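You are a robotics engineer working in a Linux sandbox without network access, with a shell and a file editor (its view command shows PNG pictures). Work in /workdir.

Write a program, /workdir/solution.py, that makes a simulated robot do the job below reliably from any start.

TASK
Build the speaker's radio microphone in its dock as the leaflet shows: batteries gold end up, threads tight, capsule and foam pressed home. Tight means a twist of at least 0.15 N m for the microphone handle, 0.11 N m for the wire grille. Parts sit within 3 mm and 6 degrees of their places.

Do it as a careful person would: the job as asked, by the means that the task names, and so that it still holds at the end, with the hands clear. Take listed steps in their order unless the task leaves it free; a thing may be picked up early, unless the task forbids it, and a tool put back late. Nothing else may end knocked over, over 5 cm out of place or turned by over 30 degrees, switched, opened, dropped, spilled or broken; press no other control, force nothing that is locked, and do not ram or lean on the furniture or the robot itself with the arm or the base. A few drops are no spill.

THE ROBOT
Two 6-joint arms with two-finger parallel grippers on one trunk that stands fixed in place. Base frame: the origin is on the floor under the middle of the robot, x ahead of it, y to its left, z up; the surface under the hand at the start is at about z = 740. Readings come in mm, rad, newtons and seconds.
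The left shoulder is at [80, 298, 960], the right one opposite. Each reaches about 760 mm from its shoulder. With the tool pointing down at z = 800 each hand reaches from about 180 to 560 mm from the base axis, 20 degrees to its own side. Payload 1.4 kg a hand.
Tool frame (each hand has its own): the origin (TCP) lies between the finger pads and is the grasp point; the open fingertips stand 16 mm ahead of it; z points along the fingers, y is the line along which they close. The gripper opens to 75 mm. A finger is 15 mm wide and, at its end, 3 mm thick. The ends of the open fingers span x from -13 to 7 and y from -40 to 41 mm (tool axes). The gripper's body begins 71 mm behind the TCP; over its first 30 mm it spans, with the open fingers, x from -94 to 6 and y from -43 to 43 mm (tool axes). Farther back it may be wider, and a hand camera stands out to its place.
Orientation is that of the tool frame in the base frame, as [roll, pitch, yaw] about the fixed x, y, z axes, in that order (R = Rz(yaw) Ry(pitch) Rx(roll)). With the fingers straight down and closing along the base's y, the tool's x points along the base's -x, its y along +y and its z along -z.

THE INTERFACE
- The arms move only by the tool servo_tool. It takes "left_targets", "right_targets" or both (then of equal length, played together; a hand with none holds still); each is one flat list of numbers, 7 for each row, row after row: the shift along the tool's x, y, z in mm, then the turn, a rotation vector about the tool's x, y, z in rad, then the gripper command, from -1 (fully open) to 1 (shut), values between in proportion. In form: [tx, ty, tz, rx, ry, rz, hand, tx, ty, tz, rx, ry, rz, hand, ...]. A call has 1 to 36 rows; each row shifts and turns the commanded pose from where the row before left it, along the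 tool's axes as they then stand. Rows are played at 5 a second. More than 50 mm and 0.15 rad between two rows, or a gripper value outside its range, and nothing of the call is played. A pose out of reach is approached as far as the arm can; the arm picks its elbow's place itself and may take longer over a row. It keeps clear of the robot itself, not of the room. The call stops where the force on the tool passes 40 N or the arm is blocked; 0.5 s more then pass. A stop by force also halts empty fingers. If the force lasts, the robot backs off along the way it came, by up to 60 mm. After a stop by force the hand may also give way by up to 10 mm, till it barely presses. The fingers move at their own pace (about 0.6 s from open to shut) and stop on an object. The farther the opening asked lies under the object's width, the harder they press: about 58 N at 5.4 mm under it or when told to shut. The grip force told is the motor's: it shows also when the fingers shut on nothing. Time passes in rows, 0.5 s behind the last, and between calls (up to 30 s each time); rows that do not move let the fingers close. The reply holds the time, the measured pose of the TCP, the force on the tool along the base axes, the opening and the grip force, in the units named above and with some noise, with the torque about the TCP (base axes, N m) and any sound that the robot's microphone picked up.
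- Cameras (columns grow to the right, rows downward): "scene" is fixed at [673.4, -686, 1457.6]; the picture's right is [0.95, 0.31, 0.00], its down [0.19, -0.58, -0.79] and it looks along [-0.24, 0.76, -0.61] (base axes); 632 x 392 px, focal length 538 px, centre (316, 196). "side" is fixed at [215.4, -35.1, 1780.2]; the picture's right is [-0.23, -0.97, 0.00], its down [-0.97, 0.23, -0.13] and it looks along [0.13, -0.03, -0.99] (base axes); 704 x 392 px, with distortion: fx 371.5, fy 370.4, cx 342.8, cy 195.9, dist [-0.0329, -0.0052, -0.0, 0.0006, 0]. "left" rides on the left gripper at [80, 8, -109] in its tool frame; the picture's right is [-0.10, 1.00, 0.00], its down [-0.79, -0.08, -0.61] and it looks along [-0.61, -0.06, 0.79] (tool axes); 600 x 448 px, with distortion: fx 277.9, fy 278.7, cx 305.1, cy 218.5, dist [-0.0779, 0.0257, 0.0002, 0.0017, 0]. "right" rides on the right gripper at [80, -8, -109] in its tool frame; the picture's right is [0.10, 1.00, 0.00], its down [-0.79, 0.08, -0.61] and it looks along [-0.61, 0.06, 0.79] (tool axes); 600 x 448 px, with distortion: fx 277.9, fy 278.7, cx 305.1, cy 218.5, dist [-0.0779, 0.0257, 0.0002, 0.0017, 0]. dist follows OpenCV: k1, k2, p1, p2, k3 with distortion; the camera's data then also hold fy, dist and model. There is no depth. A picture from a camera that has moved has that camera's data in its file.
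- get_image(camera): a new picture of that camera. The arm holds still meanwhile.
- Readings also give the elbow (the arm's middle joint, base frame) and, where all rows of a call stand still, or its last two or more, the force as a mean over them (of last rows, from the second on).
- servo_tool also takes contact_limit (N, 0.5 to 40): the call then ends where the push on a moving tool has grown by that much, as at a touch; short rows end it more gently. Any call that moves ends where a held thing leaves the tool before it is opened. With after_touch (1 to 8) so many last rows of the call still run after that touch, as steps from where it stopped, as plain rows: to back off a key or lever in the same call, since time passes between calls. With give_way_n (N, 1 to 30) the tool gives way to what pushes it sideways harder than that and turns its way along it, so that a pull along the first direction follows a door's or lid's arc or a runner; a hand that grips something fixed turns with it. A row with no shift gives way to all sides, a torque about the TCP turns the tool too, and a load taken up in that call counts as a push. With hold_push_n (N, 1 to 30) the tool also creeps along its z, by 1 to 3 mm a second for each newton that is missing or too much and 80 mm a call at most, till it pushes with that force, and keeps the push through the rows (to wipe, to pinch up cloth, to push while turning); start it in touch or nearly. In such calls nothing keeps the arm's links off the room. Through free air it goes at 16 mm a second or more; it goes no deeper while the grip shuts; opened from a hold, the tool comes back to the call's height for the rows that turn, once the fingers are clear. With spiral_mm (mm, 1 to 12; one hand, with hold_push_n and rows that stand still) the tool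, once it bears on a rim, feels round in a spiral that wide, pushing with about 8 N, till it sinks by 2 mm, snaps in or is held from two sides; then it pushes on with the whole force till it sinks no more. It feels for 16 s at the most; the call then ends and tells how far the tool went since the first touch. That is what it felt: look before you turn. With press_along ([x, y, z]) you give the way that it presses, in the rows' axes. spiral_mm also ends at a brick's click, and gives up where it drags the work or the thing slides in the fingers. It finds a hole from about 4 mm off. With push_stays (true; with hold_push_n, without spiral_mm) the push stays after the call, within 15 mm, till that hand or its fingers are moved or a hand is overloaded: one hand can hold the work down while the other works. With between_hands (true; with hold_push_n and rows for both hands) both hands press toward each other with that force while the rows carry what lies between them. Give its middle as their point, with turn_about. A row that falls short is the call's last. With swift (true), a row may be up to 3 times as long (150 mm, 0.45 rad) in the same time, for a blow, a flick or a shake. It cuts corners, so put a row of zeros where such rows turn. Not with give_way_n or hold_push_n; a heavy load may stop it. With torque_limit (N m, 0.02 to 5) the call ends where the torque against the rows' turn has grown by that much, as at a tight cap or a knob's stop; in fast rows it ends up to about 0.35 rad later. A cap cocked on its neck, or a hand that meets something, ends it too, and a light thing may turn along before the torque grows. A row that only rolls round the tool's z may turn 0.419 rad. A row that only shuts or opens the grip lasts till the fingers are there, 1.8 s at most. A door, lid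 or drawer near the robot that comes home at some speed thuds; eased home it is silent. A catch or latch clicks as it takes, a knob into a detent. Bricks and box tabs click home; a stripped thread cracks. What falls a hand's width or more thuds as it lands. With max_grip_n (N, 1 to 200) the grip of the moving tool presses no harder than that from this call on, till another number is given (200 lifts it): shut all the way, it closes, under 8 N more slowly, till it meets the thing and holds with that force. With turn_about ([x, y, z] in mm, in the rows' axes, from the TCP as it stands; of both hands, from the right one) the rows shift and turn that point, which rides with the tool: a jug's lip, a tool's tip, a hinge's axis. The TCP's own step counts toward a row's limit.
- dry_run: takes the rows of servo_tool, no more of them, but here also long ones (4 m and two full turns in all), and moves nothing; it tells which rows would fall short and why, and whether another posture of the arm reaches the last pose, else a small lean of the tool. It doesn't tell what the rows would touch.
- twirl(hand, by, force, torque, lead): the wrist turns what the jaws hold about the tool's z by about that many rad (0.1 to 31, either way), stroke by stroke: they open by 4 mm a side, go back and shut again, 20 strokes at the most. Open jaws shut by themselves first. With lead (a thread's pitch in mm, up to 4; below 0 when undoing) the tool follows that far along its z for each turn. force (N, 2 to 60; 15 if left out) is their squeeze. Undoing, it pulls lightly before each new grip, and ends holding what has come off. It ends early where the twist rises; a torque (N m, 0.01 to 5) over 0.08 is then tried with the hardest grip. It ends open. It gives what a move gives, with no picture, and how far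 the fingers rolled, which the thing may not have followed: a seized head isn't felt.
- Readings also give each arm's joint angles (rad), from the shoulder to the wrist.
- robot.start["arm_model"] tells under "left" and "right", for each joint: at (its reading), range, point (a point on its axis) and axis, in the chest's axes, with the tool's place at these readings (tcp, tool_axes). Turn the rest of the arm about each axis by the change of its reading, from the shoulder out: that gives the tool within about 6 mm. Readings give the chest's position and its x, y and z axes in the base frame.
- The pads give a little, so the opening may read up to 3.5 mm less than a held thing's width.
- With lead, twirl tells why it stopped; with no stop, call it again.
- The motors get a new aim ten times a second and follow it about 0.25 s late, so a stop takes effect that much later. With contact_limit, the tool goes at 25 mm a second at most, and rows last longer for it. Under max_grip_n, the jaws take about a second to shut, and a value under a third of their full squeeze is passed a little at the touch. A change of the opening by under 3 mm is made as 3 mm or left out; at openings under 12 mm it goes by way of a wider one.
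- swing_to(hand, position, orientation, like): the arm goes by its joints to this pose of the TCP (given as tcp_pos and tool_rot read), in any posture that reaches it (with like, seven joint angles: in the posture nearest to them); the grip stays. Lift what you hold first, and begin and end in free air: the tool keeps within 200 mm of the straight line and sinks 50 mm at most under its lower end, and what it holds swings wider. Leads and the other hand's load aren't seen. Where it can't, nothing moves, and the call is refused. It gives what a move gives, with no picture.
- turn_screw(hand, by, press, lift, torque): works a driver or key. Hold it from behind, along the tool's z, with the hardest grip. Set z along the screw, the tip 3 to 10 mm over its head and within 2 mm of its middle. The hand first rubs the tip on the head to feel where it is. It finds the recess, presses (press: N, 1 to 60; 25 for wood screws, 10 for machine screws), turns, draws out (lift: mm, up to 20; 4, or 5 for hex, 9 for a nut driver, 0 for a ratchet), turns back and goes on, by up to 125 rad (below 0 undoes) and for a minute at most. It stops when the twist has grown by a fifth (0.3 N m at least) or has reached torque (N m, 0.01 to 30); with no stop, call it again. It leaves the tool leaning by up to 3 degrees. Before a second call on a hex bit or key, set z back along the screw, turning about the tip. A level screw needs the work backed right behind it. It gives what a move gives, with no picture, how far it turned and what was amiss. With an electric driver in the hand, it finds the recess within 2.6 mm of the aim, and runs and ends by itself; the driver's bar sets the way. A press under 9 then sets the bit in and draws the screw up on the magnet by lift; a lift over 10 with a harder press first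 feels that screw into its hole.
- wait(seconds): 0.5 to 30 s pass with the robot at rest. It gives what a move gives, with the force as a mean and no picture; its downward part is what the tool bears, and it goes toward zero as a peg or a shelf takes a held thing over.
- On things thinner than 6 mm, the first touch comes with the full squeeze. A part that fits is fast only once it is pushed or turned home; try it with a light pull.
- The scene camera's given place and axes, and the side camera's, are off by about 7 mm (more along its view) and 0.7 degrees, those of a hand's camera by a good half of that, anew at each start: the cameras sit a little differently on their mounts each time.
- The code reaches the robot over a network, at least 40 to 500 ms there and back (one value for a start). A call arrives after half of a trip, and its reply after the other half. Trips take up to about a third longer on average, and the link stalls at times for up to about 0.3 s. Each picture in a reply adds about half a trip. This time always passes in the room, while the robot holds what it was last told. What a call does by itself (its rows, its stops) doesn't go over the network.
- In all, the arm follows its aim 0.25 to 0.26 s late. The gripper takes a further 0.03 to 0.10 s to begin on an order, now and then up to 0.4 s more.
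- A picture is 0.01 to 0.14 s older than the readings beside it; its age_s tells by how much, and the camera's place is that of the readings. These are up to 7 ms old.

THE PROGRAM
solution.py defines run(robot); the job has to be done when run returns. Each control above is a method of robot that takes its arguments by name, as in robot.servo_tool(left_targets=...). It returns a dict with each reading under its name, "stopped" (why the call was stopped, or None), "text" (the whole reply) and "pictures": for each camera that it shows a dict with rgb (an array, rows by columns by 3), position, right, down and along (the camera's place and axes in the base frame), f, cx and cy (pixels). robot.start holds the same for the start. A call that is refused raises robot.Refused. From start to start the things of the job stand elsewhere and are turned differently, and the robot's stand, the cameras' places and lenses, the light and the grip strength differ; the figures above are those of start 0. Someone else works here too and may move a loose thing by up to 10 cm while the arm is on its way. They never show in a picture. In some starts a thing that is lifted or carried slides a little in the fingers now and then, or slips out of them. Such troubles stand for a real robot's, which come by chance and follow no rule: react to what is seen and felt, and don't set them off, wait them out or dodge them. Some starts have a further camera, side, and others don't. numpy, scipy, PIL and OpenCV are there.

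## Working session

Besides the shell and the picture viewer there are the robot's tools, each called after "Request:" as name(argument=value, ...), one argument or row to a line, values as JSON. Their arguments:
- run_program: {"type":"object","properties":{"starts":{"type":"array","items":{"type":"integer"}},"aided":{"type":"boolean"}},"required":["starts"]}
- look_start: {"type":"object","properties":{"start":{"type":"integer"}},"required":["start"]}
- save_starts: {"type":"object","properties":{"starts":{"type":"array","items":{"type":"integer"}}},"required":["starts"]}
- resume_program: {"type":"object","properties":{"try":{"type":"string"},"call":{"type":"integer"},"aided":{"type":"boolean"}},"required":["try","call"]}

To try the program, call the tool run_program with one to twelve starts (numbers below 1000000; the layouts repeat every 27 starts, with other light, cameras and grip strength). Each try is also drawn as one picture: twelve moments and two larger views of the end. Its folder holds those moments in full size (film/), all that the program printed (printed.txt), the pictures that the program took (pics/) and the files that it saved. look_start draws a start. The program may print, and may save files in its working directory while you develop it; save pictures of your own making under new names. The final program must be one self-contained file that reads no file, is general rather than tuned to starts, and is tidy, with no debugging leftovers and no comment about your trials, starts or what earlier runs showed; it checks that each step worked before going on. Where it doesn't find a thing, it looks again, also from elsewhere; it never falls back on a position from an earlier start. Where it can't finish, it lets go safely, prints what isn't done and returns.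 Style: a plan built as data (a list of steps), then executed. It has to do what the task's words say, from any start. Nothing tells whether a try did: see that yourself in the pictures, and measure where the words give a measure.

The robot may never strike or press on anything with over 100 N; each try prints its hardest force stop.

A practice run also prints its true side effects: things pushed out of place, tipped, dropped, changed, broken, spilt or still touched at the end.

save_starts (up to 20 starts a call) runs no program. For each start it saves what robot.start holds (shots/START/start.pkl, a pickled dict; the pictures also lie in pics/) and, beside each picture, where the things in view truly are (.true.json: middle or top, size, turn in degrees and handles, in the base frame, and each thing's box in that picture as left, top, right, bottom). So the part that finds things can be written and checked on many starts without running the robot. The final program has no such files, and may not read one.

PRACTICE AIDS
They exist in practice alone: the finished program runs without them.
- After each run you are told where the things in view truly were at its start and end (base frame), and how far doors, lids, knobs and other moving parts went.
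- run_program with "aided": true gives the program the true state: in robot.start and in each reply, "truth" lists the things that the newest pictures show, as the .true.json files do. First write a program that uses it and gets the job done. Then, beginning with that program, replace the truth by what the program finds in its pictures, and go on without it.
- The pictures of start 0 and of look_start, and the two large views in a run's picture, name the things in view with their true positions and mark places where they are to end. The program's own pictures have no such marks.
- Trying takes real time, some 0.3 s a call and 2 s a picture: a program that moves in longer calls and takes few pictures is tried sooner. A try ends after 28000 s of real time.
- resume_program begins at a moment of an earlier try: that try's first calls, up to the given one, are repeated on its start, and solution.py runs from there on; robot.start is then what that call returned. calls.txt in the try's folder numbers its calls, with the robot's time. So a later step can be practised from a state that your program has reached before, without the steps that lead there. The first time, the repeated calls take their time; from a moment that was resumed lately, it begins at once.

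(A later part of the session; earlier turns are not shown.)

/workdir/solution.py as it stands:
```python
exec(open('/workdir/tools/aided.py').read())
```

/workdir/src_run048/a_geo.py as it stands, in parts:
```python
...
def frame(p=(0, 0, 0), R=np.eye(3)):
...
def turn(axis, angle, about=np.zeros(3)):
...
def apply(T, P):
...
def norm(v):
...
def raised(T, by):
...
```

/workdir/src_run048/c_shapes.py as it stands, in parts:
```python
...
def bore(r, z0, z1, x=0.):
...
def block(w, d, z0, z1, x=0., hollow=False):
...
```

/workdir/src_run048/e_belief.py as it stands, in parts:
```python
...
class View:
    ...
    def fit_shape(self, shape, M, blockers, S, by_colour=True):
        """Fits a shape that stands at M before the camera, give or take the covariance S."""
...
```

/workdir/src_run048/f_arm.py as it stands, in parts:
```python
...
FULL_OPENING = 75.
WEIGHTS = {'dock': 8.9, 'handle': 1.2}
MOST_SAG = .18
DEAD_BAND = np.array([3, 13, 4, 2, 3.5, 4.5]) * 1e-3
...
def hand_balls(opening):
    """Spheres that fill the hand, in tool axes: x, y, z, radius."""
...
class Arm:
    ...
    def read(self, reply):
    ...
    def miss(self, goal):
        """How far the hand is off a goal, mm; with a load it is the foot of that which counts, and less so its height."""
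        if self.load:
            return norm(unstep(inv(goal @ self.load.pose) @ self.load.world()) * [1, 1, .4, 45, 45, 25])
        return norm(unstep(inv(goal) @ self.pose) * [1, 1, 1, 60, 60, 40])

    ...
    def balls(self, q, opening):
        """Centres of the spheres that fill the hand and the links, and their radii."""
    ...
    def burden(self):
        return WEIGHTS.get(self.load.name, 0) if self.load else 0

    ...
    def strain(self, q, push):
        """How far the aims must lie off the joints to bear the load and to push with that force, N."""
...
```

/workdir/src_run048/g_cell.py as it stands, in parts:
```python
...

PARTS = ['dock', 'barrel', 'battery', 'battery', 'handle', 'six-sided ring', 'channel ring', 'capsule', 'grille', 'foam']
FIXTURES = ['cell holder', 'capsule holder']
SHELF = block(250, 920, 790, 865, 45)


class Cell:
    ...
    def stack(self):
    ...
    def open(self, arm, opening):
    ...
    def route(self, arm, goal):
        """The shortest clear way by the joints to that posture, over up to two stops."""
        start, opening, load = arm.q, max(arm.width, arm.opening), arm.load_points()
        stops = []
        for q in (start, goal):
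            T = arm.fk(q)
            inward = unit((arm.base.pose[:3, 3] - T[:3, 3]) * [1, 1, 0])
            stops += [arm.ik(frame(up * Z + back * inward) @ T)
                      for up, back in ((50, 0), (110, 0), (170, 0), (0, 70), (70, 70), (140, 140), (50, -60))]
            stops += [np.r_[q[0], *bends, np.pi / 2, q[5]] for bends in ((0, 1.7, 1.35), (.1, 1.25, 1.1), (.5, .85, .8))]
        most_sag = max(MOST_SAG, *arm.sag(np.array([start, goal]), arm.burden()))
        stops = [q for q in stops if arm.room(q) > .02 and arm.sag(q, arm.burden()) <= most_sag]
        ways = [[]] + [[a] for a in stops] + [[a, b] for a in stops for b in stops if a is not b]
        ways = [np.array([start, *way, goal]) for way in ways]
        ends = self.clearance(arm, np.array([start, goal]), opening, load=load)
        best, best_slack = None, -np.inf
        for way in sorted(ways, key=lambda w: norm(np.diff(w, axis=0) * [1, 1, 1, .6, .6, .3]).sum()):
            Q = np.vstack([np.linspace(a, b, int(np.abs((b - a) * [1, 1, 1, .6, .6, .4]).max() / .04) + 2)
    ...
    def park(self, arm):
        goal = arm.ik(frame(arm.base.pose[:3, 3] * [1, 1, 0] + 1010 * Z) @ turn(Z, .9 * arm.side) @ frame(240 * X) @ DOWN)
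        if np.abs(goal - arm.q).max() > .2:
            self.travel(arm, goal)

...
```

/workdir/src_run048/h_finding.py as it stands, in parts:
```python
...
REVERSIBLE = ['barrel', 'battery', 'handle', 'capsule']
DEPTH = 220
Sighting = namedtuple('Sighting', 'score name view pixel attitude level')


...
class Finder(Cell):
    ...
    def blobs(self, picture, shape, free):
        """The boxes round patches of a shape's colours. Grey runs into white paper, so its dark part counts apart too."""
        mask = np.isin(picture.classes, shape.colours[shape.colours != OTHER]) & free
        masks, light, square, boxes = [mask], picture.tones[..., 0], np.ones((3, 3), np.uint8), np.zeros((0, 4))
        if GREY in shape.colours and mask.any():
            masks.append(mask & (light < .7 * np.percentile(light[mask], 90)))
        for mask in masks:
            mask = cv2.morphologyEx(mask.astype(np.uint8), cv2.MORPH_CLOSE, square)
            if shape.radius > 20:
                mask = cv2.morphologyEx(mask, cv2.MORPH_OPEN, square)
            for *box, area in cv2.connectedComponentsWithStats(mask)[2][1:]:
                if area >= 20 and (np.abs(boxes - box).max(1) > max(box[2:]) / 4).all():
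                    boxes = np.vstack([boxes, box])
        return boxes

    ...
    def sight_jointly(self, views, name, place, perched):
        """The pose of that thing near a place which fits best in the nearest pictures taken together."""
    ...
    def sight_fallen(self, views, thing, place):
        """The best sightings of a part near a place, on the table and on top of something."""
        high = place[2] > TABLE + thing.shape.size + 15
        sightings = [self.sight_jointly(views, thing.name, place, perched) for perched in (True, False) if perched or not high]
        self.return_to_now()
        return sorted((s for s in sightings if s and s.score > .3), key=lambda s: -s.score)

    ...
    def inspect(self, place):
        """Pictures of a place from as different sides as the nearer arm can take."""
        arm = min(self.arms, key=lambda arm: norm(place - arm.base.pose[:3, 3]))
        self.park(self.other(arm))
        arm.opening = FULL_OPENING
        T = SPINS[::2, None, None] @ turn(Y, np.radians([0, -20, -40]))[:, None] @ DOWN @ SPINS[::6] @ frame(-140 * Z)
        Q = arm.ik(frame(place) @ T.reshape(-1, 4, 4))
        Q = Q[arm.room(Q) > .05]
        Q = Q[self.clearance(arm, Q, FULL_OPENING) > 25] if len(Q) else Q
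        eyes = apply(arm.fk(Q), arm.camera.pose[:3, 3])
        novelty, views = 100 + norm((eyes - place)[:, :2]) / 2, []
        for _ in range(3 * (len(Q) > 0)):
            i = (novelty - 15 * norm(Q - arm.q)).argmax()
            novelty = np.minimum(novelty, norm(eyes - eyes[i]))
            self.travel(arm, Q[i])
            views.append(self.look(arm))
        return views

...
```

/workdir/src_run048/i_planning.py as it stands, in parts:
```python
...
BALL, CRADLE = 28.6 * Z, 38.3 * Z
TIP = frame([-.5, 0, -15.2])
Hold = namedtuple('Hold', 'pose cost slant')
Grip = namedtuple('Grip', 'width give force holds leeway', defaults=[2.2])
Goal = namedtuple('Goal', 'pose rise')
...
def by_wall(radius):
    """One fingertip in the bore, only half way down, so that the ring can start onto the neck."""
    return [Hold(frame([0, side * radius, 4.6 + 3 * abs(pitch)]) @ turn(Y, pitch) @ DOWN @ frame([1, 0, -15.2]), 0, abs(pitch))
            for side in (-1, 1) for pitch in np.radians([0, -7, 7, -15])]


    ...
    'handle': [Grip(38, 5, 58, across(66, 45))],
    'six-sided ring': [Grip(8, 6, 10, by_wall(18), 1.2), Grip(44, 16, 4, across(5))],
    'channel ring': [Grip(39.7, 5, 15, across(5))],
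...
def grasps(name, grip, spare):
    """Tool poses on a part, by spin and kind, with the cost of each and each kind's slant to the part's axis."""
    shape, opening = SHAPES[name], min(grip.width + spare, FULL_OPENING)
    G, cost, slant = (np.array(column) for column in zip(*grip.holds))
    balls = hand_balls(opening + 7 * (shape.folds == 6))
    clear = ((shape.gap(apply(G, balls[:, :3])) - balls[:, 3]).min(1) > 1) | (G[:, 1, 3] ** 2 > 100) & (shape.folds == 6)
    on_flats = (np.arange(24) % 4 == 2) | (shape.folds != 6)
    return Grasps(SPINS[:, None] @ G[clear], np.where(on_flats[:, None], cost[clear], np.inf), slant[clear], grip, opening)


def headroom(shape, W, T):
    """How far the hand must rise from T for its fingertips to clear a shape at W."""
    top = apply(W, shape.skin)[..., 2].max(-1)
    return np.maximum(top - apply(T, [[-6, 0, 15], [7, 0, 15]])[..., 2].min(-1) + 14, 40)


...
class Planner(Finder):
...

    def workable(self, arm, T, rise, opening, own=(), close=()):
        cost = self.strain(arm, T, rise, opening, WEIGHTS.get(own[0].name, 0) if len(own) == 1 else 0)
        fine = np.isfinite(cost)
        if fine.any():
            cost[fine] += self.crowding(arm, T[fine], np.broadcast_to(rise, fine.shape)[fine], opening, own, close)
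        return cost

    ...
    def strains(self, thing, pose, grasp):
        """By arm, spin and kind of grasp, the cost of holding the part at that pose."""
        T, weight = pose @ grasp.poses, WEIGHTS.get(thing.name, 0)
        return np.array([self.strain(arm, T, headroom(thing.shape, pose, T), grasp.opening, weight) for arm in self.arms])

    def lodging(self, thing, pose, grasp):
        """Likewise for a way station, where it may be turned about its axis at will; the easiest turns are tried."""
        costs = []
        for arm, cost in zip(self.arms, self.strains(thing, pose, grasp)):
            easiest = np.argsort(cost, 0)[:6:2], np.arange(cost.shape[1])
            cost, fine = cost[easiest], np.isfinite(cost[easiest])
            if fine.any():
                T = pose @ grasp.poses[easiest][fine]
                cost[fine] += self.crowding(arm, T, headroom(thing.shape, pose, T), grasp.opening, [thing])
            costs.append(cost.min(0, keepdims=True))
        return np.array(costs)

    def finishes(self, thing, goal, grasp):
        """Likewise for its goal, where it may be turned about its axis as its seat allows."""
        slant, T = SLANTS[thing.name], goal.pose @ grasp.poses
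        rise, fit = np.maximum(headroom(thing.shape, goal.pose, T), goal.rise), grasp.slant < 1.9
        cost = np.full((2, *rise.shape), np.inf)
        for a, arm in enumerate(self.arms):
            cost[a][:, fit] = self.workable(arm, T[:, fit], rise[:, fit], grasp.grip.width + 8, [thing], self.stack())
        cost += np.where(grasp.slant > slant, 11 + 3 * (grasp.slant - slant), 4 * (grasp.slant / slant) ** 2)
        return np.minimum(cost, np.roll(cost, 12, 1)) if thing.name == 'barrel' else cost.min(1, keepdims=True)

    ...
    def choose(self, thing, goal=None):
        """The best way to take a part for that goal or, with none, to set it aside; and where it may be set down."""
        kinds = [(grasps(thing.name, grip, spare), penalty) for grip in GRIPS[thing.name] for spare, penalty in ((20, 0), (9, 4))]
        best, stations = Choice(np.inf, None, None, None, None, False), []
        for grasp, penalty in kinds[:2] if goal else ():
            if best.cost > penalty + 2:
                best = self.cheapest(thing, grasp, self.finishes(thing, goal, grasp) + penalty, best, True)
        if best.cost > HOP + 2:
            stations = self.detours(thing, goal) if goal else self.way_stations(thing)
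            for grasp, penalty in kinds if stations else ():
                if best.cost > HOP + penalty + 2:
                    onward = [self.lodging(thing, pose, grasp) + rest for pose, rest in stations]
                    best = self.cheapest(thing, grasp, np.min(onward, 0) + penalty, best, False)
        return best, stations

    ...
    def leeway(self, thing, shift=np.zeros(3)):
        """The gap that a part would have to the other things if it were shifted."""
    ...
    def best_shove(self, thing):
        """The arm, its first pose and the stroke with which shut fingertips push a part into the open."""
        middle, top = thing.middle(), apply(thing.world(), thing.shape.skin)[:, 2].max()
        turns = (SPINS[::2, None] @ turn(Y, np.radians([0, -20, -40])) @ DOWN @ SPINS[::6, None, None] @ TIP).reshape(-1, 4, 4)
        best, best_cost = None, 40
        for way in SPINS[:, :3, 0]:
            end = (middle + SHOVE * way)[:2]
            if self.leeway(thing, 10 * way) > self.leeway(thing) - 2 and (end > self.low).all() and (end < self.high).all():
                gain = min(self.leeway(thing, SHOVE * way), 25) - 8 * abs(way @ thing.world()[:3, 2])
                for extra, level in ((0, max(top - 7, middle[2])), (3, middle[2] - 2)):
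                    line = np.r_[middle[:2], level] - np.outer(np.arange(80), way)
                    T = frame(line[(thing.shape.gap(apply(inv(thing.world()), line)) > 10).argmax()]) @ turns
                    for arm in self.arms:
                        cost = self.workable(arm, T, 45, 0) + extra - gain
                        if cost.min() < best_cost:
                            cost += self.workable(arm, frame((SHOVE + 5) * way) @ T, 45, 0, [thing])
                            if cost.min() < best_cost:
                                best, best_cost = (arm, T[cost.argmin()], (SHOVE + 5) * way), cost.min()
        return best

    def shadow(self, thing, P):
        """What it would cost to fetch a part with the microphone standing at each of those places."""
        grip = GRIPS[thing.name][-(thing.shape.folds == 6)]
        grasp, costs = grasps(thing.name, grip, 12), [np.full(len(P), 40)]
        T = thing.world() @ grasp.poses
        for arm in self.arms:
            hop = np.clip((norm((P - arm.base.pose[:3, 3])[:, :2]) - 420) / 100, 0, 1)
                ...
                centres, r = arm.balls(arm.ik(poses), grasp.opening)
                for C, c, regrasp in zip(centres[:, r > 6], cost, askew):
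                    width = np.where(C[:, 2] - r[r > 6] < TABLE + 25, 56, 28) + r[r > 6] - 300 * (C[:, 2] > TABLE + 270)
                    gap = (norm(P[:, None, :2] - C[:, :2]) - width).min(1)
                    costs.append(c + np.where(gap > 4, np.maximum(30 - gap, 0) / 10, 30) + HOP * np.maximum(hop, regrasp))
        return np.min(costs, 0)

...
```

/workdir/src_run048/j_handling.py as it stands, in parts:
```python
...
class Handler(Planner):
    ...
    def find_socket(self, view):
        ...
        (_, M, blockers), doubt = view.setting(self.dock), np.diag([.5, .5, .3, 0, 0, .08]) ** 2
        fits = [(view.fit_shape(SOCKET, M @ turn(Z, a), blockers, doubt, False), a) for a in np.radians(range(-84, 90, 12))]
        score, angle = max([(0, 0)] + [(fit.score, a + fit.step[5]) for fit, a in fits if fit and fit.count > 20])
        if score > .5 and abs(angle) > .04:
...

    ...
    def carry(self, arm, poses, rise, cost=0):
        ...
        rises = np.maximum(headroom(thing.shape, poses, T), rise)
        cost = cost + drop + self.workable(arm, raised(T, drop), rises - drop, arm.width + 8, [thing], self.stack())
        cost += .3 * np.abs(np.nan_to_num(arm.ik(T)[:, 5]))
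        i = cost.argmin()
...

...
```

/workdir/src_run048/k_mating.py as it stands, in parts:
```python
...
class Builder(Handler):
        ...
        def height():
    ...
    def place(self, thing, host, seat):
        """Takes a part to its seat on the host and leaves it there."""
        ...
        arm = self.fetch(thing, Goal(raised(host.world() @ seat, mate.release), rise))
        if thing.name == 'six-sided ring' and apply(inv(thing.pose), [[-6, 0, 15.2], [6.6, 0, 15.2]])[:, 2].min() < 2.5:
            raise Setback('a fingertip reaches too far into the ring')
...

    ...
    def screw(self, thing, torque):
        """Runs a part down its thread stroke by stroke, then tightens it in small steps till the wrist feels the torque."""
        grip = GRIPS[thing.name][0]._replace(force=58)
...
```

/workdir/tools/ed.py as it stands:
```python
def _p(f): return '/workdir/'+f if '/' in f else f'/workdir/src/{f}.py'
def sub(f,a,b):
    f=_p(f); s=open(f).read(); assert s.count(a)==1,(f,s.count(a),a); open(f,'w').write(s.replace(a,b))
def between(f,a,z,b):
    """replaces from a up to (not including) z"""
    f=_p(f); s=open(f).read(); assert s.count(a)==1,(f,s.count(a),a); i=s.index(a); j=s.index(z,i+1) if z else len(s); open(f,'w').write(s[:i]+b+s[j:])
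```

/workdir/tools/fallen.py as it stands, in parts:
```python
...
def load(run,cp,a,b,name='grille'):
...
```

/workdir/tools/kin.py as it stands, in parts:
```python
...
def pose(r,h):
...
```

```bash
cd /workdir && cat src/a_geo.py src/b_chain.py src/c_shapes.py src/d_picture.py; cat tools/build.py; awk 'length > 120 {print FILENAME": "FNR": "length}' src/*.py
```

```text
from collections import namedtuple

import cv2
import numpy as np
from scipy.spatial.transform import Rotation

TABLE = 740.0
X, Y, Z = np.eye(3)


# ---------------------------------------------------------------- frames

def rot(v):
    return Rotation.from_rotvec(v).as_matrix()


def rotvec(R):
    return Rotation.from_matrix(R).as_rotvec()


def frame(p=(0, 0, 0), R=np.eye(3)):
    p, R = np.asarray(p, float), np.asarray(R, float)
    T = np.zeros(np.broadcast_shapes(p.shape[:-1], R.shape[:-2]) + (4, 4))
    T[..., :3, :3], T[..., :3, 3], T[..., 3, 3] = R, p, 1
    return T


def turn(axis, angle, about=np.zeros(3)):
    R = rot(np.asarray(angle, float)[..., None] * axis)
    return frame(about - R @ about, R)


def inv(T):
    R = np.swapaxes(T[..., :3, :3], -1, -2)
    return frame(-(R @ T[..., :3, 3:])[..., 0], R)


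def apply(T, P):
    P = np.asarray(P, float)
    if P.ndim == 1:
        return T[..., :3, :3] @ P + T[..., :3, 3]
    return P @ np.swapaxes(T[..., :3, :3], -1, -2) + T[..., None, :3, 3]


def norm(v):
    return np.linalg.norm(v, axis=-1)


def unit(v):
    return v / (norm(v)[..., None] + 1e-12)


def step(d):
    """The frame that a shift and a rotation vector make."""
    return frame(d[:3], rot(d[3:]))


def unstep(T):
    return np.r_[T[:3, 3], rotvec(T[:3, :3])]


def adjoint(T):
    """Carries a small step from the axes of T into the axes that T is given in."""
    R = T[:3, :3]
    return np.block([[R, np.cross(T[:3, 3], R.T).T], [np.zeros((3, 3)), R]])


def raised(T, by):
    return frame(np.asarray(by, float)[..., None] * Z) @ T


DOWN = turn(Y, np.pi)
SPINS = turn(Z, np.arange(24) * np.pi / 12)
# ---------------------------------------------------------------- arm kinematics

JOINTS = [0, 1, 3, 4, 5, 6]
STRAIGHT, LEAST_BEND = .24, .52


class Chain:
    """One arm: a swivel, three parallel hinges and a two-axis wrist."""

    def __init__(self, model, chest):
        self.at = np.array(model['at'])[JOINTS]
        self.axes = unit(np.array(model['axis'])[JOINTS])
        self.points = np.array(model['point'])[JOINTS] + chest
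        self.low, self.high = np.array(model['range'])[JOINTS].T
        self.low[2] = LEAST_BEND
        self.tool = frame(np.add(model['tcp'], chest), rot(rotvec(np.transpose(model['tool_axes']))))
        self.foot = self.points[0]
        self.wrist = self.points[4] + self.axes[4] * (self.axes[4] @ (self.points[5] - self.points[4]))
        self.plane = frame(self.foot, np.c_[np.cross(self.axes[1], Z), self.axes[1], Z])

    def links(self, q):
        T, out = np.eye(4), []
        for i in range(6):
            T = T @ turn(self.axes[i], q[..., i] - self.at[i], self.points[i])
            out.append(T)
        return out

    def fk(self, q):
        return self.links(q)[-1] @ self.tool

    def twists(self, q):
        """Each joint's motion as a small step in base axes, one column a joint."""
        L = self.links(q)
        return np.array([adjoint(L[i]) @ np.r_[np.cross(self.points[i], self.axes[i]), self.axes[i]]
                         for i in range(6)]).T

    def weight(self, q):
        """A rough gravity torque on each joint, N m."""
        L, P = self.links(q), self.points
        masses = [(1, (P[1] + P[2]) / 2, 1.5), (2, (P[2] + P[3]) / 2, 1.), (3, P[4], .45), (4, P[5], .4),
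                  (5, apply(self.tool, [-35, 0, -90]), .7)]
        tw = self.twists(q)
        torque = np.zeros(6)
        for link, centre, kg in masses:
            rise = (tw[:3] + np.cross(tw[3:].T, apply(L[link], centre)).T)[2]
            torque[:link + 1] -= kg * 9.81e-3 * rise[:link + 1]
        return torque

    def ik(self, T):
        """Joint angles for tool poses, elbow up; not a number where the wrist is out of reach."""
        to_plane = inv(self.plane)
        W = apply(to_plane @ T, apply(inv(self.tool), self.wrist))
        swivel = np.arctan2(W[..., 1], W[..., 0])
        a = self.axes @ self.plane[:3, :3]
        rest = np.c_[a[4], np.cross(a[5], a[4]), a[5]]
        R = (turn(Z, -swivel) @ to_plane @ T @ inv(self.tool) @ self.plane)[..., :3, :3]
        lean = np.arcsin(np.clip(a[5, 1], -1, 1))
        z = R @ a[5]
        side = np.arcsin(np.clip(z[..., 1], -1, 1))
        pitch = (np.arctan2(z[..., 0], z[..., 2]) - np.arctan2(a[5, 0], a[5, 2]) + np.pi) % (2 * np.pi) - np.pi
        yaw = (side - lean) * np.sign(np.cross(a[4], a[5])[1])
        spin = rest.T @ (turn(a[4], -yaw) @ turn(Y, -pitch))[..., :3, :3] @ R @ rest
        roll = np.arctan2(spin[..., 1, 0], spin[..., 0, 0])
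        shoulder, elbow, hinge, wrist = (complex(p[2], p[0]) for p in apply(to_plane, [*self.points[1:4], self.wrist]))
        goal = W[..., 2] + 1j * np.hypot(W[..., 0], W[..., 1]) - (wrist - hinge) * np.exp(1j * pitch) - shoulder
        upper, fore = elbow - shoulder, hinge - elbow
        with np.errstate(invalid='ignore'):
            bend = np.arccos((abs(goal) ** 2 - abs(upper) ** 2 - abs(fore) ** 2) / (2 * abs(upper) * abs(fore)))
        bend = bend - np.angle(fore / upper)
        lift = np.angle(goal * np.conj(upper + fore * np.exp(1j * bend)))
        q = self.at + np.stack([swivel * a[0, 2], lift, bend, pitch - lift - bend, yaw, roll], -1)
        middle = (self.low + self.high) / 2
        return (q - middle + np.pi) % (2 * np.pi) - np.pi + middle

    def room(self, q):
        """How far the joints are from their nearest stop, rad."""
        return np.nan_to_num(np.minimum(q - self.low, self.high - q).min(-1), nan=-1.)
# ---------------------------------------------------------------- shapes

OTHER, WOOD, GREY, YELLOW, GREEN, BROWN, BLACK = range(7)


class Convex:
    """A convex solid spanned by a stack of polygons. Each edge keeps the normals of its two faces."""

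    def __init__(self, rings, hollow=False):
        V = np.array(rings, float)
        W = np.roll(V, -1, 1)
        n = V.shape[1]
        side = unit(np.cross(W[1:] - V[:-1], V[1:] - W[:-1]))
        self.normals = np.vstack([side.reshape(-1, 3), -Z, Z])
        self.offsets = (self.normals * np.vstack([V[:-1].reshape(-1, 3), V[0, 0], V[-1, 0]])).sum(1)
        self.points = V.reshape(-1, 3)
        wall = -side if hollow else side
        faces = np.concatenate([np.tile(-Z, (1, n, 1)), wall, np.tile(Z, (1, n, 1))])
        groups = [(V, W, faces[:-1], faces[1:]), (V[:-1], V[1:], wall, np.roll(wall, 1, 1))]
        self.edges = np.concatenate([np.stack(g, 2).reshape(-1, 4, 3) for g in groups])
        low, high = self.points.min(0), self.points.max(0)
        self.middle, self.half, self.round = (low + high) / 2, (high - low) / 2, n > 4

    def span(self, eye, rays, margin):
        """The stretch of each ray that lies inside."""
        a, b = self.offsets + margin - self.normals @ eye, rays @ self.normals.T
        t = a / np.where(np.abs(b) < 1e-9, 1e-9, b)
        return np.maximum(np.where(b < 0, t, 0).max(1), 0), np.minimum(np.where(b >= 0, t, 1).min(1), 1)

    def gap(self, P):
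        """Distance to the enclosing cylinder or box."""
        d = np.abs(P - self.middle)
        if self.round:
            out = np.hypot(d[..., 0], d[..., 1]) - self.half[0]
        else:
            out = np.maximum(d[..., 0] - self.half[0], d[..., 1] - self.half[1])
        up = d[..., 2] - self.half[2]
        return np.hypot(np.maximum(out, 0), np.maximum(up, 0)) + np.minimum(np.maximum(out, up), 0)


def lathe(profile, n=40, x=0., hollow=False):
    a = (np.arange(n) + .5) * 2 * np.pi / n
    grow = 1 + (np.pi / n) ** 2 / 3 * (n > 6)
    return Convex([np.c_[x + grow * r * np.cos(a), grow * r * np.sin(a), np.full(n, z)] for r, z in profile], hollow)


def tube(r, z0, z1):
    return lathe([(r, z0), (r, z1)])


def bore(r, z0, z1, x=0.):
    return lathe([(r, z0), (r, z1)], 32, x, True)


def loft(levels, hollow=False):
    return Convex([[(x0, y0, z), (x1, y0, z), (x1, y1, z), (x0, y1, z)] for x0, x1, y0, y1, z in levels], hollow)


def block(w, d, z0, z1, x=0., hollow=False):
    return loft([(x - w / 2, x + w / 2, -d / 2, d / 2, z) for z in (z0, z1)], hollow)


def dome(r, z0, height):
    return [(max(r * np.cos(a), .3), z0 + height * np.sin(a)) for a in np.linspace(0, np.pi / 2, 9)]


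def rounded(r, z0, z1, fillet):
    """A cylinder with its upper edge rounded off."""
    arc = np.linspace(0, np.pi / 2, 4)
    return lathe([(r, z0), *zip(r - fillet * (1 - np.cos(arc)), z1 - fillet * (1 - np.sin(arc)))])


def stripe(r, z):
    """A change of colour round a wall."""
    edges = tube(r, z, z + 1).edges[:40].copy()
    edges[:, 2] = edges[:, 3]
    edges[:, 3] *= .5
    return edges


def sole(r):
    """A circle on the foot, which shows from below only."""
    edges = tube(r, 0, 1).edges[:40].copy()
    edges[:, 3] = .5 * edges[:, 2]
    return edges


class Shape:
    """Solids less holes, upright on the origin. It looks the same `folds` times in a turn; 0 is round.

    `unseen` solids show no dependable edges, and `vague` is the share by which its size may mislead.
    `paint` lists its colours from the foot up, each with the height at which it begins. A `ball` does not show its tilt.
    """

    def __init__(self, solids, holes=(), lines=(), folds=0, unseen=(), vague=.006, paint=((0, GREY),), ball=False):
        self.edges = np.concatenate([c.edges for c in (*solids, *holes)] + list(lines))
        solids = [*solids, *unseen]
        self.solids, self.holes, self.folds, self.vague, self.ball = solids, holes, folds, vague, ball
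        self.levels, self.colours = (np.array(column) for column in zip(*paint))
        self.sharp = (self.edges[:, 2] * self.edges[:, 3]).sum(1) < .8
        self.points = np.vstack([c.points for c in solids])
        self.middle = (self.points.min(0) + self.points.max(0)) / 2
        self.size = norm(self.points - self.middle).max()
        self.height, self.radius = self.points[:, 2].max(), norm(self.points[:, :2]).max()
        ring = turn(Z, np.arange(12) * np.pi / 6)[:, :3, 0]
        self.skin = np.vstack([c.middle + ring * c.half + t * c.half[2] * Z for c in solids
                               for t in np.linspace(-1, 1, int(c.half[2] / 12) + 2)])

    def gap(self, P):
        return np.min([c.gap(P) for c in self.solids], 0)

    def hides(self, eye, P, margin=-.05):
        rays, depth = P - eye, np.zeros(len(P))
        gaps = [h.span(eye, rays, -margin) for h in self.holes]
        for solid in self.solids:
            a, b = solid.span(eye, rays, margin)
            depth += np.maximum(b - a, 0)
            for c, d in gaps:
                depth -= np.maximum(np.minimum(b, d) - np.maximum(a, c), 0)
        return depth * norm(rays) > .3

    def colour(self, eye, P, up):
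        """The colour that the eye meets on its way to each point; on a ball it is a reflection, and goes by `up`."""
        spans = [solid.span(eye, P - eye, 0) for solid in self.solids]
        met = eye + np.min([np.where(a < b, a, 1) for a, b in spans], 0)[:, None] * (P - eye)
        heights = self.middle[2] + (met - self.middle) @ (up if self.ball else Z)
        return self.colours[np.searchsorted(self.levels[1:], heights)]

    def outline(self, eye, spacing):
        """Points on the edges that the eye sees, the edges' directions, and which of them are contours."""
        A, B, n1, n2 = self.edges.transpose(1, 0, 2)
        f1, f2 = ((eye - A) * n1).sum(1) > 0, ((eye - A) * n2).sum(1) > 0
        shown = (f1 != f2) | (self.sharp & f1)
        A, D, contour = A[shown], (B - A)[shown], (f1 != f2)[shown]
        run = np.r_[0, np.cumsum(norm(np.cross(D, unit(A - eye))))]
        s = np.arange(spacing / 2, run[-1], spacing)
        k = np.searchsorted(run, s) - 1
        P = A[k] + D[k] * ((s - run[k]) / (run[k + 1] - run[k]))[:, None]
        keep = ~self.hides(eye, P)
        return P[keep], unit(D[k[keep]]), contour[k[keep]]


def finger(side):
    levels = [(-94, 7, 3.6, 30, -71), (-64.96, 6.95, 3.64, 23.32, -50),
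              (-28.37, 6.58, .69, 7.53, -11.31), (-5.74, 6.6, -.04, 2.76, 15.2)]
    levels = [(x0, x1, *sorted((side * y0, side * y1)), z) for x0, x1, y0, y1, z in levels]
    return Shape([loft(levels[i:i + 2]) for i in range(3)], folds=1)


SHAPES = {
    'dock': Shape([lathe([(55.9, 0), (55.9, 11.1), (55.4, 13.2), (34, 17.7)], 56), lathe([(34, 17.7), (29.8, 29.7)])],
                  [block(24.3, 16.4, 8, 29.7, hollow=True)], folds=2),
    'barrel': Shape([block(23.2, 15.3, 0, 21.6), tube(18, 21.6, 66.6), tube(16.63, 66.6, 76.8)],
                    [bore(7.04, 40, 76.8, x) for x in (-7.98, 7.98)], folds=2),
    'battery': Shape([tube(6.71, 0, 48.6), tube(2.6, 48.6, 50)], lines=[stripe(6.71, 34.6)], vague=.02,
                     paint=[(0, OTHER), (.1, GREEN), (34.6, YELLOW), (48.4, OTHER)]),
    'handle': Shape([lathe([(18.45, 0), (19.05, 78.1)]), tube(15.05, 78.1, 104.6)],
                    [bore(5.9, 95, 104.6), bore(17.2, 0, 40)], vague=.01),
    'six-sided ring': Shape([lathe([(25.43, 0), (25.43, 8.1)], 6)], [bore(15.87, 0, 8.1)], folds=6, vague=.03),
    'channel ring': Shape([tube(19.87, 0, 7.7)], [bore(16.02, 0, 7.7)], vague=.01, paint=[(0, GREEN)]),
    'capsule': Shape([tube(5.83, 0, 8.2), rounded(11.24, 8.2, 30, .8), rounded(9.2, 30, 32.3, 1.2)], vague=.02,
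                     paint=[(0, YELLOW), (28.5, OTHER), (30.05, BLACK)]),
    'grille': Shape([lathe(dome(23.7, 28.6, 23.3), 32)], lines=[stripe(23.8, 26.7), sole(18), sole(15.6)], vague=.04,
                    unseen=[tube(18.8, 0, 12.6), lathe([(18, 12.6), (21.7, 18.7), (23.2, 24.6), (23.6, 28.6)], 32)],
                    paint=[(0, OTHER), (33, GREY)], ball=True),
    'foam': Shape([lathe([(29, 0), *dome(29.47, 22.9, 25)], 32)], vague=.03, paint=[(0, YELLOW)], ball=True),
    'cell holder': Shape([block(150, 59.9, 0, 25.4)], folds=2, paint=[(0, BROWN)]),
    'capsule holder': Shape([block(43.7, 43.7, 0, 15.5)], [bore(6.6, 5, 15.5)], folds=4, paint=[(0, BROWN)]),
}
SOCKET = Shape([], SHAPES['dock'].holes, folds=2, unseen=SHAPES['dock'].solids)
FINGERS = {side: finger(side) for side in (-1, 1)}
PALM = Shape([block(100, 86, -101, -71, -44), lathe([(30, -200), (30, -101)], 12, -44)], folds=1)
# ---------------------------------------------------------------- pictures

OPPONENT = np.array([[.4, .4, .4], [.85, -.85, 0], [.5, .5, -1]], np.float32)
WOOD_HUE = np.array([.22, .46])
LIKENESS = np.eye(7)
LIKENESS[[GREEN, GREY, YELLOW, YELLOW, BROWN], [OTHER, OTHER, OTHER, WOOD, WOOD]] = .8, .5, .5, .45, .3
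LIKENESS[BLACK, [OTHER, GREY, WOOD, BROWN]] = 1, 1, .6, .6


def classify(rgb, woods):
    """Each pixel's colour class, judged by log(red / green) and log(green / blue) against those of the table.

    `woods` collects the table's hue in this camera's pictures, and stands in where a picture does not show the table.
    """
    light = np.log(cv2.GaussianBlur(rgb.astype(np.float32), (0, 0), .8) + 8)
    hue, wood = light[..., :2] - light[..., 1:], WOOD_HUE
    for radius in (.25, .15, .1):
        near = hue[norm((hue - wood) * [1.5, 1]) < radius]
        wood = np.median(near, 0) if len(near) > 12000 else wood
    woods.append(wood)
    if len(woods) > 4 and norm(wood - np.median(woods, 0)) > .1:
        wood = np.median(woods, 0)
    a, b = np.moveaxis(hue - wood, -1, 0)
    return np.select([(a < -.42) & (b > -.1), (b > .3) & (a > -.3), (b < -.27) & (b > -.8) & (np.abs(a + .2) < .17),
                      (a - .3 * b > .11) & (b > -.35), (a - .3 * b > -.1) & (b > -.22)],
                     [GREEN, YELLOW, GREY, BROWN, WOOD], OTHER).astype(np.uint8)


class Picture:
    def __init__(self, data, woods):
        self.rgb = data['rgb']
        self.focal = np.array([data['f'], data.get('fy', data['f'])])
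        self.centre = np.array([data['cx'], data['cy']]) - .5
        self.lens = np.array(data.get('dist', np.zeros(5)), float)
        self.size = np.array(self.rgb.shape[1::-1])
        self.tones = cv2.GaussianBlur(self.rgb.astype(np.float32) @ OPPONENT.T, (0, 0), .7)
        self.gain = np.sqrt(130 / (self.tones[..., 0] + 10))
        self.classes, self.slants = classify(self.rgb, woods), None

    def pixel(self, P):
        depth = np.maximum(P[..., 2], 1.)
        x, y = P[..., 0] / depth, P[..., 1] / depth
        k1, k2, p1, p2, k3 = self.lens
        r = np.minimum(x * x + y * y, 3.)
        d = 1 + r * (k1 + r * (k2 + r * k3))
        return self.centre + self.focal * np.stack([x * d + 2 * p1 * x * y + p2 * (r + 2 * x * x),
                                                    y * d + 2 * p2 * x * y + p1 * (r + 2 * y * y)], -1)

    def ray(self, uv):
        P = np.concatenate([(uv - self.centre) / self.focal, np.ones_like(uv[..., :1])], -1)
        for _ in range(6):
            P[..., :2] += (uv - self.pixel(P)) / self.focal
        return P

    def inside(self, uv, rim=3):
        return ((uv > rim) & (uv < self.size - 1 - rim)).all(-1)

    def flow(self, M, P):
        """How the pixels of a thing's points move with a small step of that thing: points by 2 by 6."""
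        Q = apply(M, P)
        G = (self.pixel(Q[:, None] + .05 * M[:3, :3].T) - self.pixel(Q)[:, None]).transpose(0, 2, 1) / .05
        return np.concatenate([G, np.cross(P[:, None], G)], 2)

    @staticmethod
    def sample(image, uv):
        uv = uv.astype(np.float32)
        return cv2.remap(image, uv[..., 0], uv[..., 1], cv2.INTER_LINEAR, borderMode=cv2.BORDER_REPLICATE)

    def class_at(self, uv):
        u, v = np.moveaxis(np.clip(np.round(uv), 0, self.size - 1).astype(int), -1, 0)
        return self.classes[v, u]

    def find_edges(self, uv, normals, reach):
        """Along each normal, the offset of the most telling colour step, and its strength; it counts more in shade."""
        s = np.arange(-reach - 1.5, reach + 1.51, .5)
        line = uv[:, None] + s[:, None] * normals[:, None]
        along = (normals[:, ::-1] * [1, -1])[:, None]
        profile = sum(self.sample(self.tones, line + k * along) for k in (-1, 0, 1)) / 3
        g = norm(profile[:, 2:] - profile[:, :-2])
        peak = (g[:, 1:-1] >= g[:, :-2]) & (g[:, 1:-1] > g[:, 2:])
        merit = np.sqrt(g[:, 1:-1]) * peak * np.exp(-.5 * (s[2:-2] / (.6 * reach)) ** 2)
        i, k = np.arange(len(uv)), merit.argmax(1) + 1
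        a, b, c = g[i, k - 1], g[i, k], g[i, k + 1]
        offset = s[k + 1] + .25 * np.clip((a - c) / np.minimum(a - 2 * b + c, -1e-6), -1, 1)
        return offset, b * (merit.max(1) > 0) * self.sample(self.gain, line)[i, k + 1]

    def match(self, uv, normals, reach):
        """How well an outline fits the picture's edges at each shift of up to `reach` pixels."""
        if self.slants is None:
            gx, gy = (cv2.Sobel(self.tones, -1, *order) * self.gain[..., None] / 8 for order in ((1, 0), (0, 1)))
            xx, xy, yy = (gx * gx).sum(2), (gx * gy).sum(2), (gy * gy).sum(2)
            total = xx + yy + 1e-6
            shares = [(np.cos(a) ** 2 * xx + np.sin(2 * a) * xy + np.sin(a) ** 2 * yy) / total
                      for a in np.arange(12) * np.pi / 12]
            self.slants = np.array([cv2.GaussianBlur((share ** 4 * np.sqrt(total / (total + 36))).astype(np.float32),
                                                     (0, 0), .8) for share in shares])
        slant = np.round(np.arctan2(normals[:, 1], normals[:, 0]) * 12 / np.pi).astype(int) % 12
        s = np.arange(-reach, reach + 1)
        u, v = (np.clip(np.round(uv[:, [i]]).astype(int) + s, 0, self.size[i] - 1) for i in (0, 1))
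        return self.slants[slant[:, None, None], v[:, :, None], u[:, None, :]].mean(0)
# concatenates src/*.py into solution.py
import glob, ast
text = '\n\n\n'.join(open(f).read().strip('\n') for f in sorted(glob.glob('/workdir/src/*.py'))) + '\n'
ast.parse(text); open('/workdir/solution.py', 'w').write(text)
L = text.split('\n'); print(len(L), 'lines; over 120:', [(i + 1, len(l)) for i, l in enumerate(L) if len(l) > 120])
src/c_shapes.py: 92: 121
src/f_arm.py: 68: 122
src/g_cell.py: 3: 121
src/g_cell.py: 135: 121
src/g_cell.py: 166: 122
src/h_finding.py: 64: 122
src/h_finding.py: 204: 127
src/i_planning.py: 30: 127
src/i_planning.py: 55: 121
src/i_planning.py: 57: 123
src/i_planning.py: 147: 122
src/i_planning.py: 199: 130
src/i_planning.py: 231: 127
src/i_planning.py: 235: 124
src/i_planning.py: 265: 122
src/j_handling.py: 23: 124
src/k_mating.py: 142: 124
```

View /workdir/runs/048_start11/film.png

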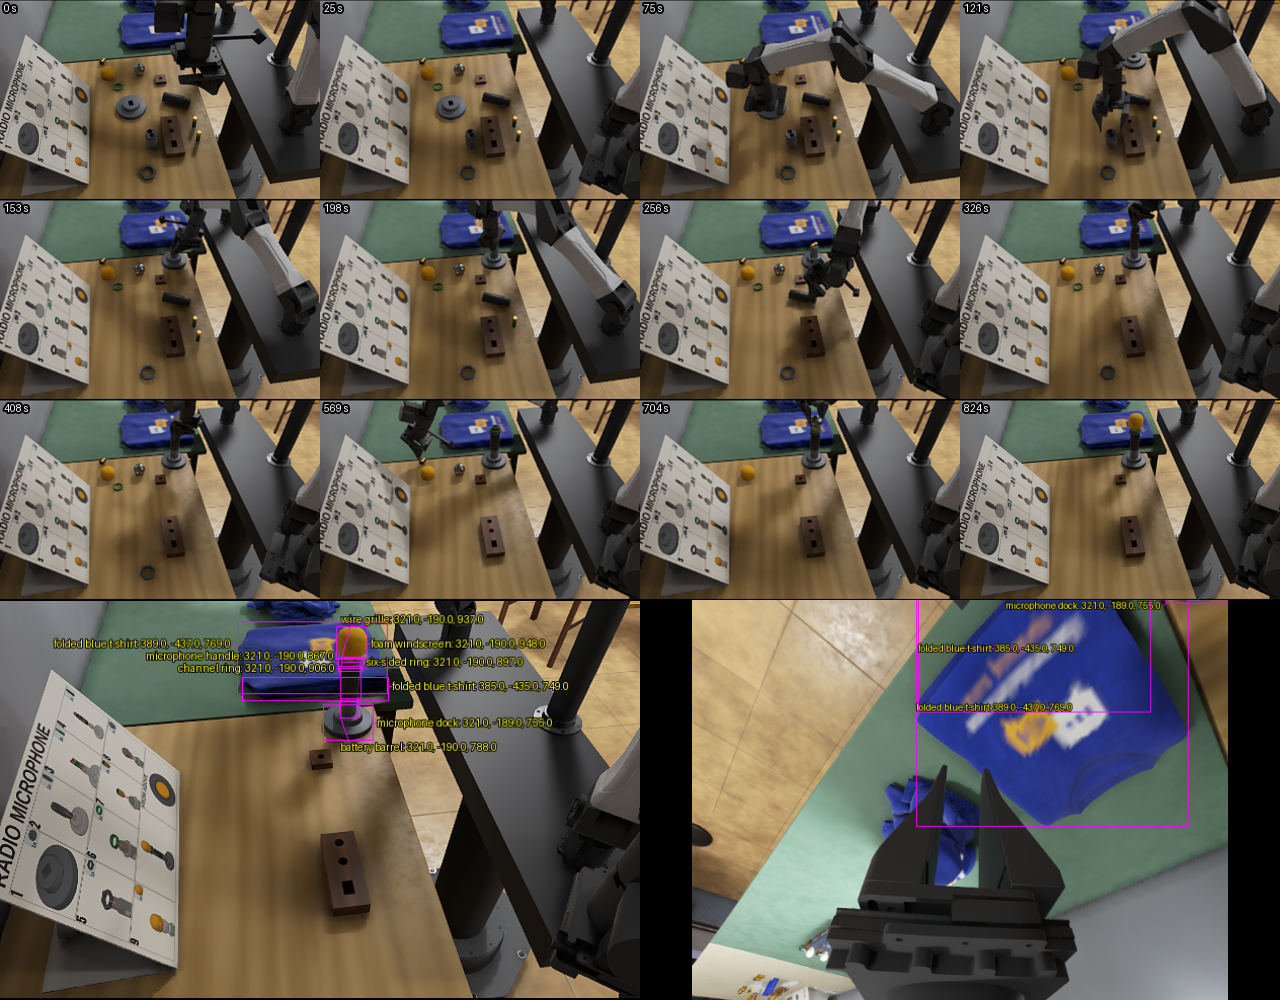

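```bash
cd /workdir && python3 - <<'E'
exec(open('tools/ed.py').read())
sub('a_geo', "from collections import namedtuple\n", '''"""Builds the radio microphone in its dock.

The hands' cameras find the parts by fitting their known shapes to the pictures. One Kalman filter holds the poses of
all things together with the errors of the arms' readings, so each picture corrects both. PLAN, at the end, lists the
steps; each is checked by sight and feel, and after a setback the hands are freed, the table is looked over again and
the first step that is not done is taken anew. Lengths are in mm, angles in rad and forces in N; a pose is a 4 by 4
matrix.
"""
from collections import namedtuple
''')
sub('c_shapes', '''    `unseen` solids show no dependable edges, and `vague` is the share by which its size may mislead.
    `paint` lists its colours from the foot up, each with the height at which it begins. A `ball` does not show its tilt.
    """

    def __init__(self, solids, holes=(), lines=(), folds=0, unseen=(), vague=.006, paint=((0, GREY),), ball=False):
''', '''    `unseen` solids show no dependable edges, and `vague` is the share by which its size may mislead.
    `paint` lists its colours from the foot up, each with the height at which it begins. A `ball` does not show its
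    tilt. The `weight` is given where the arm feels it.
    """

    def __init__(self, solids, holes=(), lines=(), folds=0, unseen=(), vague=.006, paint=((0, GREY),), ball=False,
                 weight=0.):
''')
sub('c_shapes', '''        self.solids, self.holes, self.folds, self.vague, self.ball = solids, holes, folds, vague, ball
''', '''        self.solids, self.holes, self.folds = solids, holes, folds
        self.vague, self.ball, self.weight = vague, ball, weight
''')
sub('c_shapes', "[block(24.3, 16.4, 8, 29.7, hollow=True)], folds=2),", "[block(24.3, 16.4, 8, 29.7, hollow=True)], folds=2, weight=8.9),")
sub('c_shapes', "bore(17.2, 0, 40)], vague=.01),", "bore(17.2, 0, 40)], vague=.01, weight=1.2),")
sub('f_arm', "WEIGHTS = {'dock': 8.9, 'handle': 1.2}\n", "")
sub('f_arm', "return WEIGHTS.get(self.load.name, 0) if self.load else 0", "return self.load.shape.weight if self.load else 0")
sub('f_arm', '"""How far the hand is off a goal, mm; with a load it is the foot of that which counts, and less so its height."""', '"""How far the hand is off a goal; with a load it is the foot of that which counts, and less so its height."""')
sub('g_cell', "PARTS = ['dock', 'barrel', 'battery', 'battery', 'handle', 'six-sided ring', 'channel ring', 'capsule', 'grille', 'foam']", "PARTS = ['dock', 'barrel', 'battery', 'battery', 'handle', 'six-sided ring', 'channel ring', 'capsule', 'grille',\n         'foam']")
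sub('g_cell', "            stops += [np.r_[q[0], *bends, np.pi / 2, q[5]] for bends in ((0, 1.7, 1.35), (.1, 1.25, 1.1), (.5, .85, .8))]", "            stops += [np.r_[q[0], *bends, np.pi / 2, q[5]] for bends in HIGH_BENDS]")
sub('g_cell', "SHELF = block(250, 920, 790, 865, 45)\n", "SHELF = block(250, 920, 790, 865, 45)\nHIGH_BENDS = (0, 1.7, 1.35), (.1, 1.25, 1.1), (.5, .85, .8)\n")
sub('g_cell', '''        goal = arm.ik(frame(arm.base.pose[:3, 3] * [1, 1, 0] + 1010 * Z) @ turn(Z, .9 * arm.side) @ frame(240 * X) @ DOWN)
''', '''        above_base = frame(arm.base.pose[:3, 3] * [1, 1, 0] + 1010 * Z)
        goal = arm.ik(above_base @ turn(Z, .9 * arm.side) @ frame(240 * X) @ DOWN)
''')
sub('h_finding', '"""The boxes round patches of a shape\'s colours. Grey runs into white paper, so its dark part counts apart too."""', '"""The boxes round patches of a shape\'s colours. Grey runs into white paper, so its dark part counts too."""')
sub('h_finding', '''        high = place[2] > TABLE + thing.shape.size + 15
        sightings = [self.sight_jointly(views, thing.name, place, perched) for perched in (True, False) if perched or not high]
''', '''        perches = [True] if place[2] > TABLE + thing.shape.size + 15 else [True, False]
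        sightings = [self.sight_jointly(views, thing.name, place, perched) for perched in perches]
''')
sub('i_planning', '''    return [Hold(frame([0, side * radius, 4.6 + 3 * abs(pitch)]) @ turn(Y, pitch) @ DOWN @ frame([1, 0, -15.2]), 0, abs(pitch))
            for side in (-1, 1) for pitch in np.radians([0, -7, 7, -15])]''', '''    tips = [(frame([0, side * radius, 4.6 + 3 * abs(pitch)]) @ turn(Y, pitch) @ DOWN, pitch)
            for side in (-1, 1) for pitch in np.radians([0, -7, 7, -15])]
    return [Hold(tip @ frame([1, 0, -15.2]), 0, abs(pitch)) for tip, pitch in tips]''')
sub('i_planning', "Grip = namedtuple('Grip', 'width give force holds leeway', defaults=[2.2])", "Grip = namedtuple('Grip', 'width give force holds leeway inside', defaults=[2.2, False])")
sub('i_planning', "Grip(8, 6, 10, by_wall(18), 1.2)", "Grip(8, 6, 10, by_wall(18), leeway=1.2, inside=True)")
sub('i_planning', "TIP = frame([-.5, 0, -15.2])\n", "TIP, TIP_CORNERS = frame([-.5, 0, -15.2]), [[-6, 0, 15.2], [6.6, 0, 15.2]]\n")
sub('i_planning', "apply(T, [[-6, 0, 15], [7, 0, 15]])", "apply(T, TIP_CORNERS)")
sub('i_planning', '''    balls = hand_balls(opening + 7 * (shape.folds == 6))
    clear = ((shape.gap(apply(G, balls[:, :3])) - balls[:, 3]).min(1) > 1) | (G[:, 1, 3] ** 2 > 100) & (shape.folds == 6)
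    on_flats = (np.arange(24) % 4 == 2) | (shape.folds != 6)
    return Grasps(SPINS[:, None] @ G[clear], np.where(on_flats[:, None], cost[clear], np.inf), slant[clear], grip, opening)
''', '''    cost, balls = np.tile(cost, (len(SPINS), 1)), hand_balls(opening)
    if shape.folds == 6:
        # The pads go on the flats, whereas gaps are measured to the corners.
        cost[np.arange(len(SPINS)) % 4 != 2], balls = np.inf, hand_balls(opening + 7)
    clear = grip.inside | ((shape.gap(apply(G, balls[:, :3])) - balls[:, 3]).min(1) > 1)
    return Grasps(SPINS[:, None] @ G[clear], cost[:, clear], slant[clear], grip, opening)
''')
sub('i_planning', '''    def workable(self, arm, T, rise, opening, own=(), close=()):
        cost = self.strain(arm, T, rise, opening, WEIGHTS.get(own[0].name, 0) if len(own) == 1 else 0)
''', '''    def workable(self, arm, T, rise, opening, own=(), close=(), weight=0):
        cost = self.strain(arm, T, rise, opening, weight)
''')
sub('i_planning', '''        T, weight = pose @ grasp.poses, WEIGHTS.get(thing.name, 0)
        return np.array([self.strain(arm, T, headroom(thing.shape, pose, T), grasp.opening, weight) for arm in self.arms])
''', '''        T = pose @ grasp.poses
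        rise = headroom(thing.shape, pose, T)
        return np.array([self.strain(arm, T, rise, grasp.opening, thing.shape.weight) for arm in self.arms])
''')
sub('i_planning', '''            cost[a][:, fit] = self.workable(arm, T[:, fit], rise[:, fit], grasp.grip.width + 8, [thing], self.stack())
''', '''            cost[a][:, fit] = self.workable(arm, T[:, fit], rise[:, fit], grasp.grip.width + 8, [thing], self.stack(),
                                            thing.shape.weight)
''')
sub('j_handling', '''        cost = cost + drop + self.workable(arm, raised(T, drop), rises - drop, arm.width + 8, [thing], self.stack())
        cost += .3''', '''        cost = cost + drop + self.workable(arm, raised(T, drop), rises - drop, arm.width + 8, [thing], self.stack(),
                                           thing.shape.weight)
        cost += .3''')
sub('i_planning', '''        kinds = [(grasps(thing.name, grip, spare), penalty) for grip in GRIPS[thing.name] for spare, penalty in ((20, 0), (9, 4))]
''', '''        kinds = [(grasps(thing.name, grip, spare), penalty)
                 for grip in GRIPS[thing.name] for spare, penalty in ((20, 0), (9, 4))]
''')
sub('i_planning', '''        turns = (SPINS[::2, None] @ turn(Y, np.radians([0, -20, -40])) @ DOWN @ SPINS[::6, None, None] @ TIP).reshape(-1, 4, 4)
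        best, best_cost = None, 40
        for way in SPINS[:, :3, 0]:
            end = (middle + SHOVE * way)[:2]
            if self.leeway(thing, 10 * way) > self.leeway(thing) - 2 and (end > self.low).all() and (end < self.high).all():
''', '''        turns, best, best_cost = FROM_ABOVE @ TIP, None, 40
        for way in SPINS[:, :3, 0]:
            end = (middle + SHOVE * way)[:2]
            in_field = (end > self.low).all() and (end < self.high).all()
            if in_field and self.leeway(thing, 10 * way) > self.leeway(thing) - 2:
''')
sub('h_finding', '''        T = SPINS[::2, None, None] @ turn(Y, np.radians([0, -20, -40]))[:, None] @ DOWN @ SPINS[::6] @ frame(-140 * Z)
        Q = arm.ik(frame(place) @ T.reshape(-1, 4, 4))
''', '''        Q = arm.ik(frame(place) @ FROM_ABOVE @ frame(-140 * Z))
''')
sub('h_finding', "DEPTH = 220\n", "DEPTH = 220\nFROM_ABOVE = (SPINS[::2, None, None] @ turn(Y, np.radians([[0], [-20], [-40]])) @ DOWN @ SPINS[::6]).reshape(-1, 4, 4)\n")
sub('a_geo', '''def rot(v):
    return Rotation.from_rotvec(v).as_matrix()
''', '''def rot(v):
    v = np.asarray(v, float)
    return Rotation.from_rotvec(v.reshape(-1, 3)).as_matrix().reshape(*v.shape, 3)
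''')
sub('i_planning', "        grip = GRIPS[thing.name][-(thing.shape.folds == 6)]\n", "        grip = next(grip for grip in GRIPS[thing.name] if not grip.inside)\n")
sub('i_planning', '''                for C, c, regrasp in zip(centres[:, r > 6], cost, askew):
                    width = np.where(C[:, 2] - r[r > 6] < TABLE + 25, 56, 28) + r[r > 6] - 300 * (C[:, 2] > TABLE + 270)
                    gap = (norm(P[:, None, :2] - C[:, :2]) - width).min(1)
                    costs.append(c + np.where(gap > 4, np.maximum(30 - gap, 0) / 10, 30) + HOP * np.maximum(hop, regrasp))
''', '''                centres, r = centres[:, r > 6], r[r > 6]
                for C, c, regrasp in zip(centres, cost, askew):
                    width = np.where(C[:, 2] - r < TABLE + 25, 56, 28) + r - 300 * (C[:, 2] > TABLE + 270)
                    gap = (norm(P[:, None, :2] - C[:, :2]) - width).min(1)
                    hindered = np.where(gap > 4, np.maximum(30 - gap, 0) / 10, 30)
                    costs.append(c + hindered + HOP * np.maximum(hop, regrasp))
''')
sub('j_handling', '''        fits = [(view.fit_shape(SOCKET, M @ turn(Z, a), blockers, doubt, False), a) for a in np.radians(range(-84, 90, 12))]
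''', '''        angles = np.radians(range(-84, 90, 12))
        fits = [(view.fit_shape(SOCKET, M @ turn(Z, a), blockers, doubt, False), a) for a in angles]
''')
sub('k_mating', '"""Runs a part down its thread stroke by stroke, then tightens it in small steps till the wrist feels the torque."""', '"""Runs a part down its thread stroke by stroke, and tightens it till the wrist feels the torque."""')
sub('k_mating', "if thing.name == 'six-sided ring' and apply(inv(thing.pose), [[-6, 0, 15.2], [6.6, 0, 15.2]])[:, 2].min() < 2.5:", "if arm.grip.inside and apply(inv(thing.pose), TIP_CORNERS)[:, 2].min() < 2.5:")
E
grep -n WEIGHTS src/*.py tools/*.py; python3 tools/build.py; python3 -c "
import scipy; print(scipy.__version__)"; python3 -m pyflakes solution.py 2>&1 | head; timeout 500 python3 /tmp/b11.py 2>&1 | tail
```

```text
2211 lines; over 120: []
1.16.1
python3.13: No module named pyflakes
  -> [539.3  49.  758. ] up 0 -90 total 26.2 rest 24.6
  cost 14.6 False right slant 45 opening 56
  -> [503.3  85.  778.4] up 1 0 total 14.4 rest 12.8
  cost 1.0 True left slant 0 opening 56
now [543.7  45.7 758. ] 45
  cost 25.1 False left slant 120 opening 56
  -> [563.3 253.  758. ] up 0 -90 total 25.3 rest 23.5
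  cost 17.1 False left slant 60 opening 56
  -> [563.3 385.  778.4] up 1 0 total 10.1 rest 8.1
  cost 1.1 True left slant 0 opening 56
```

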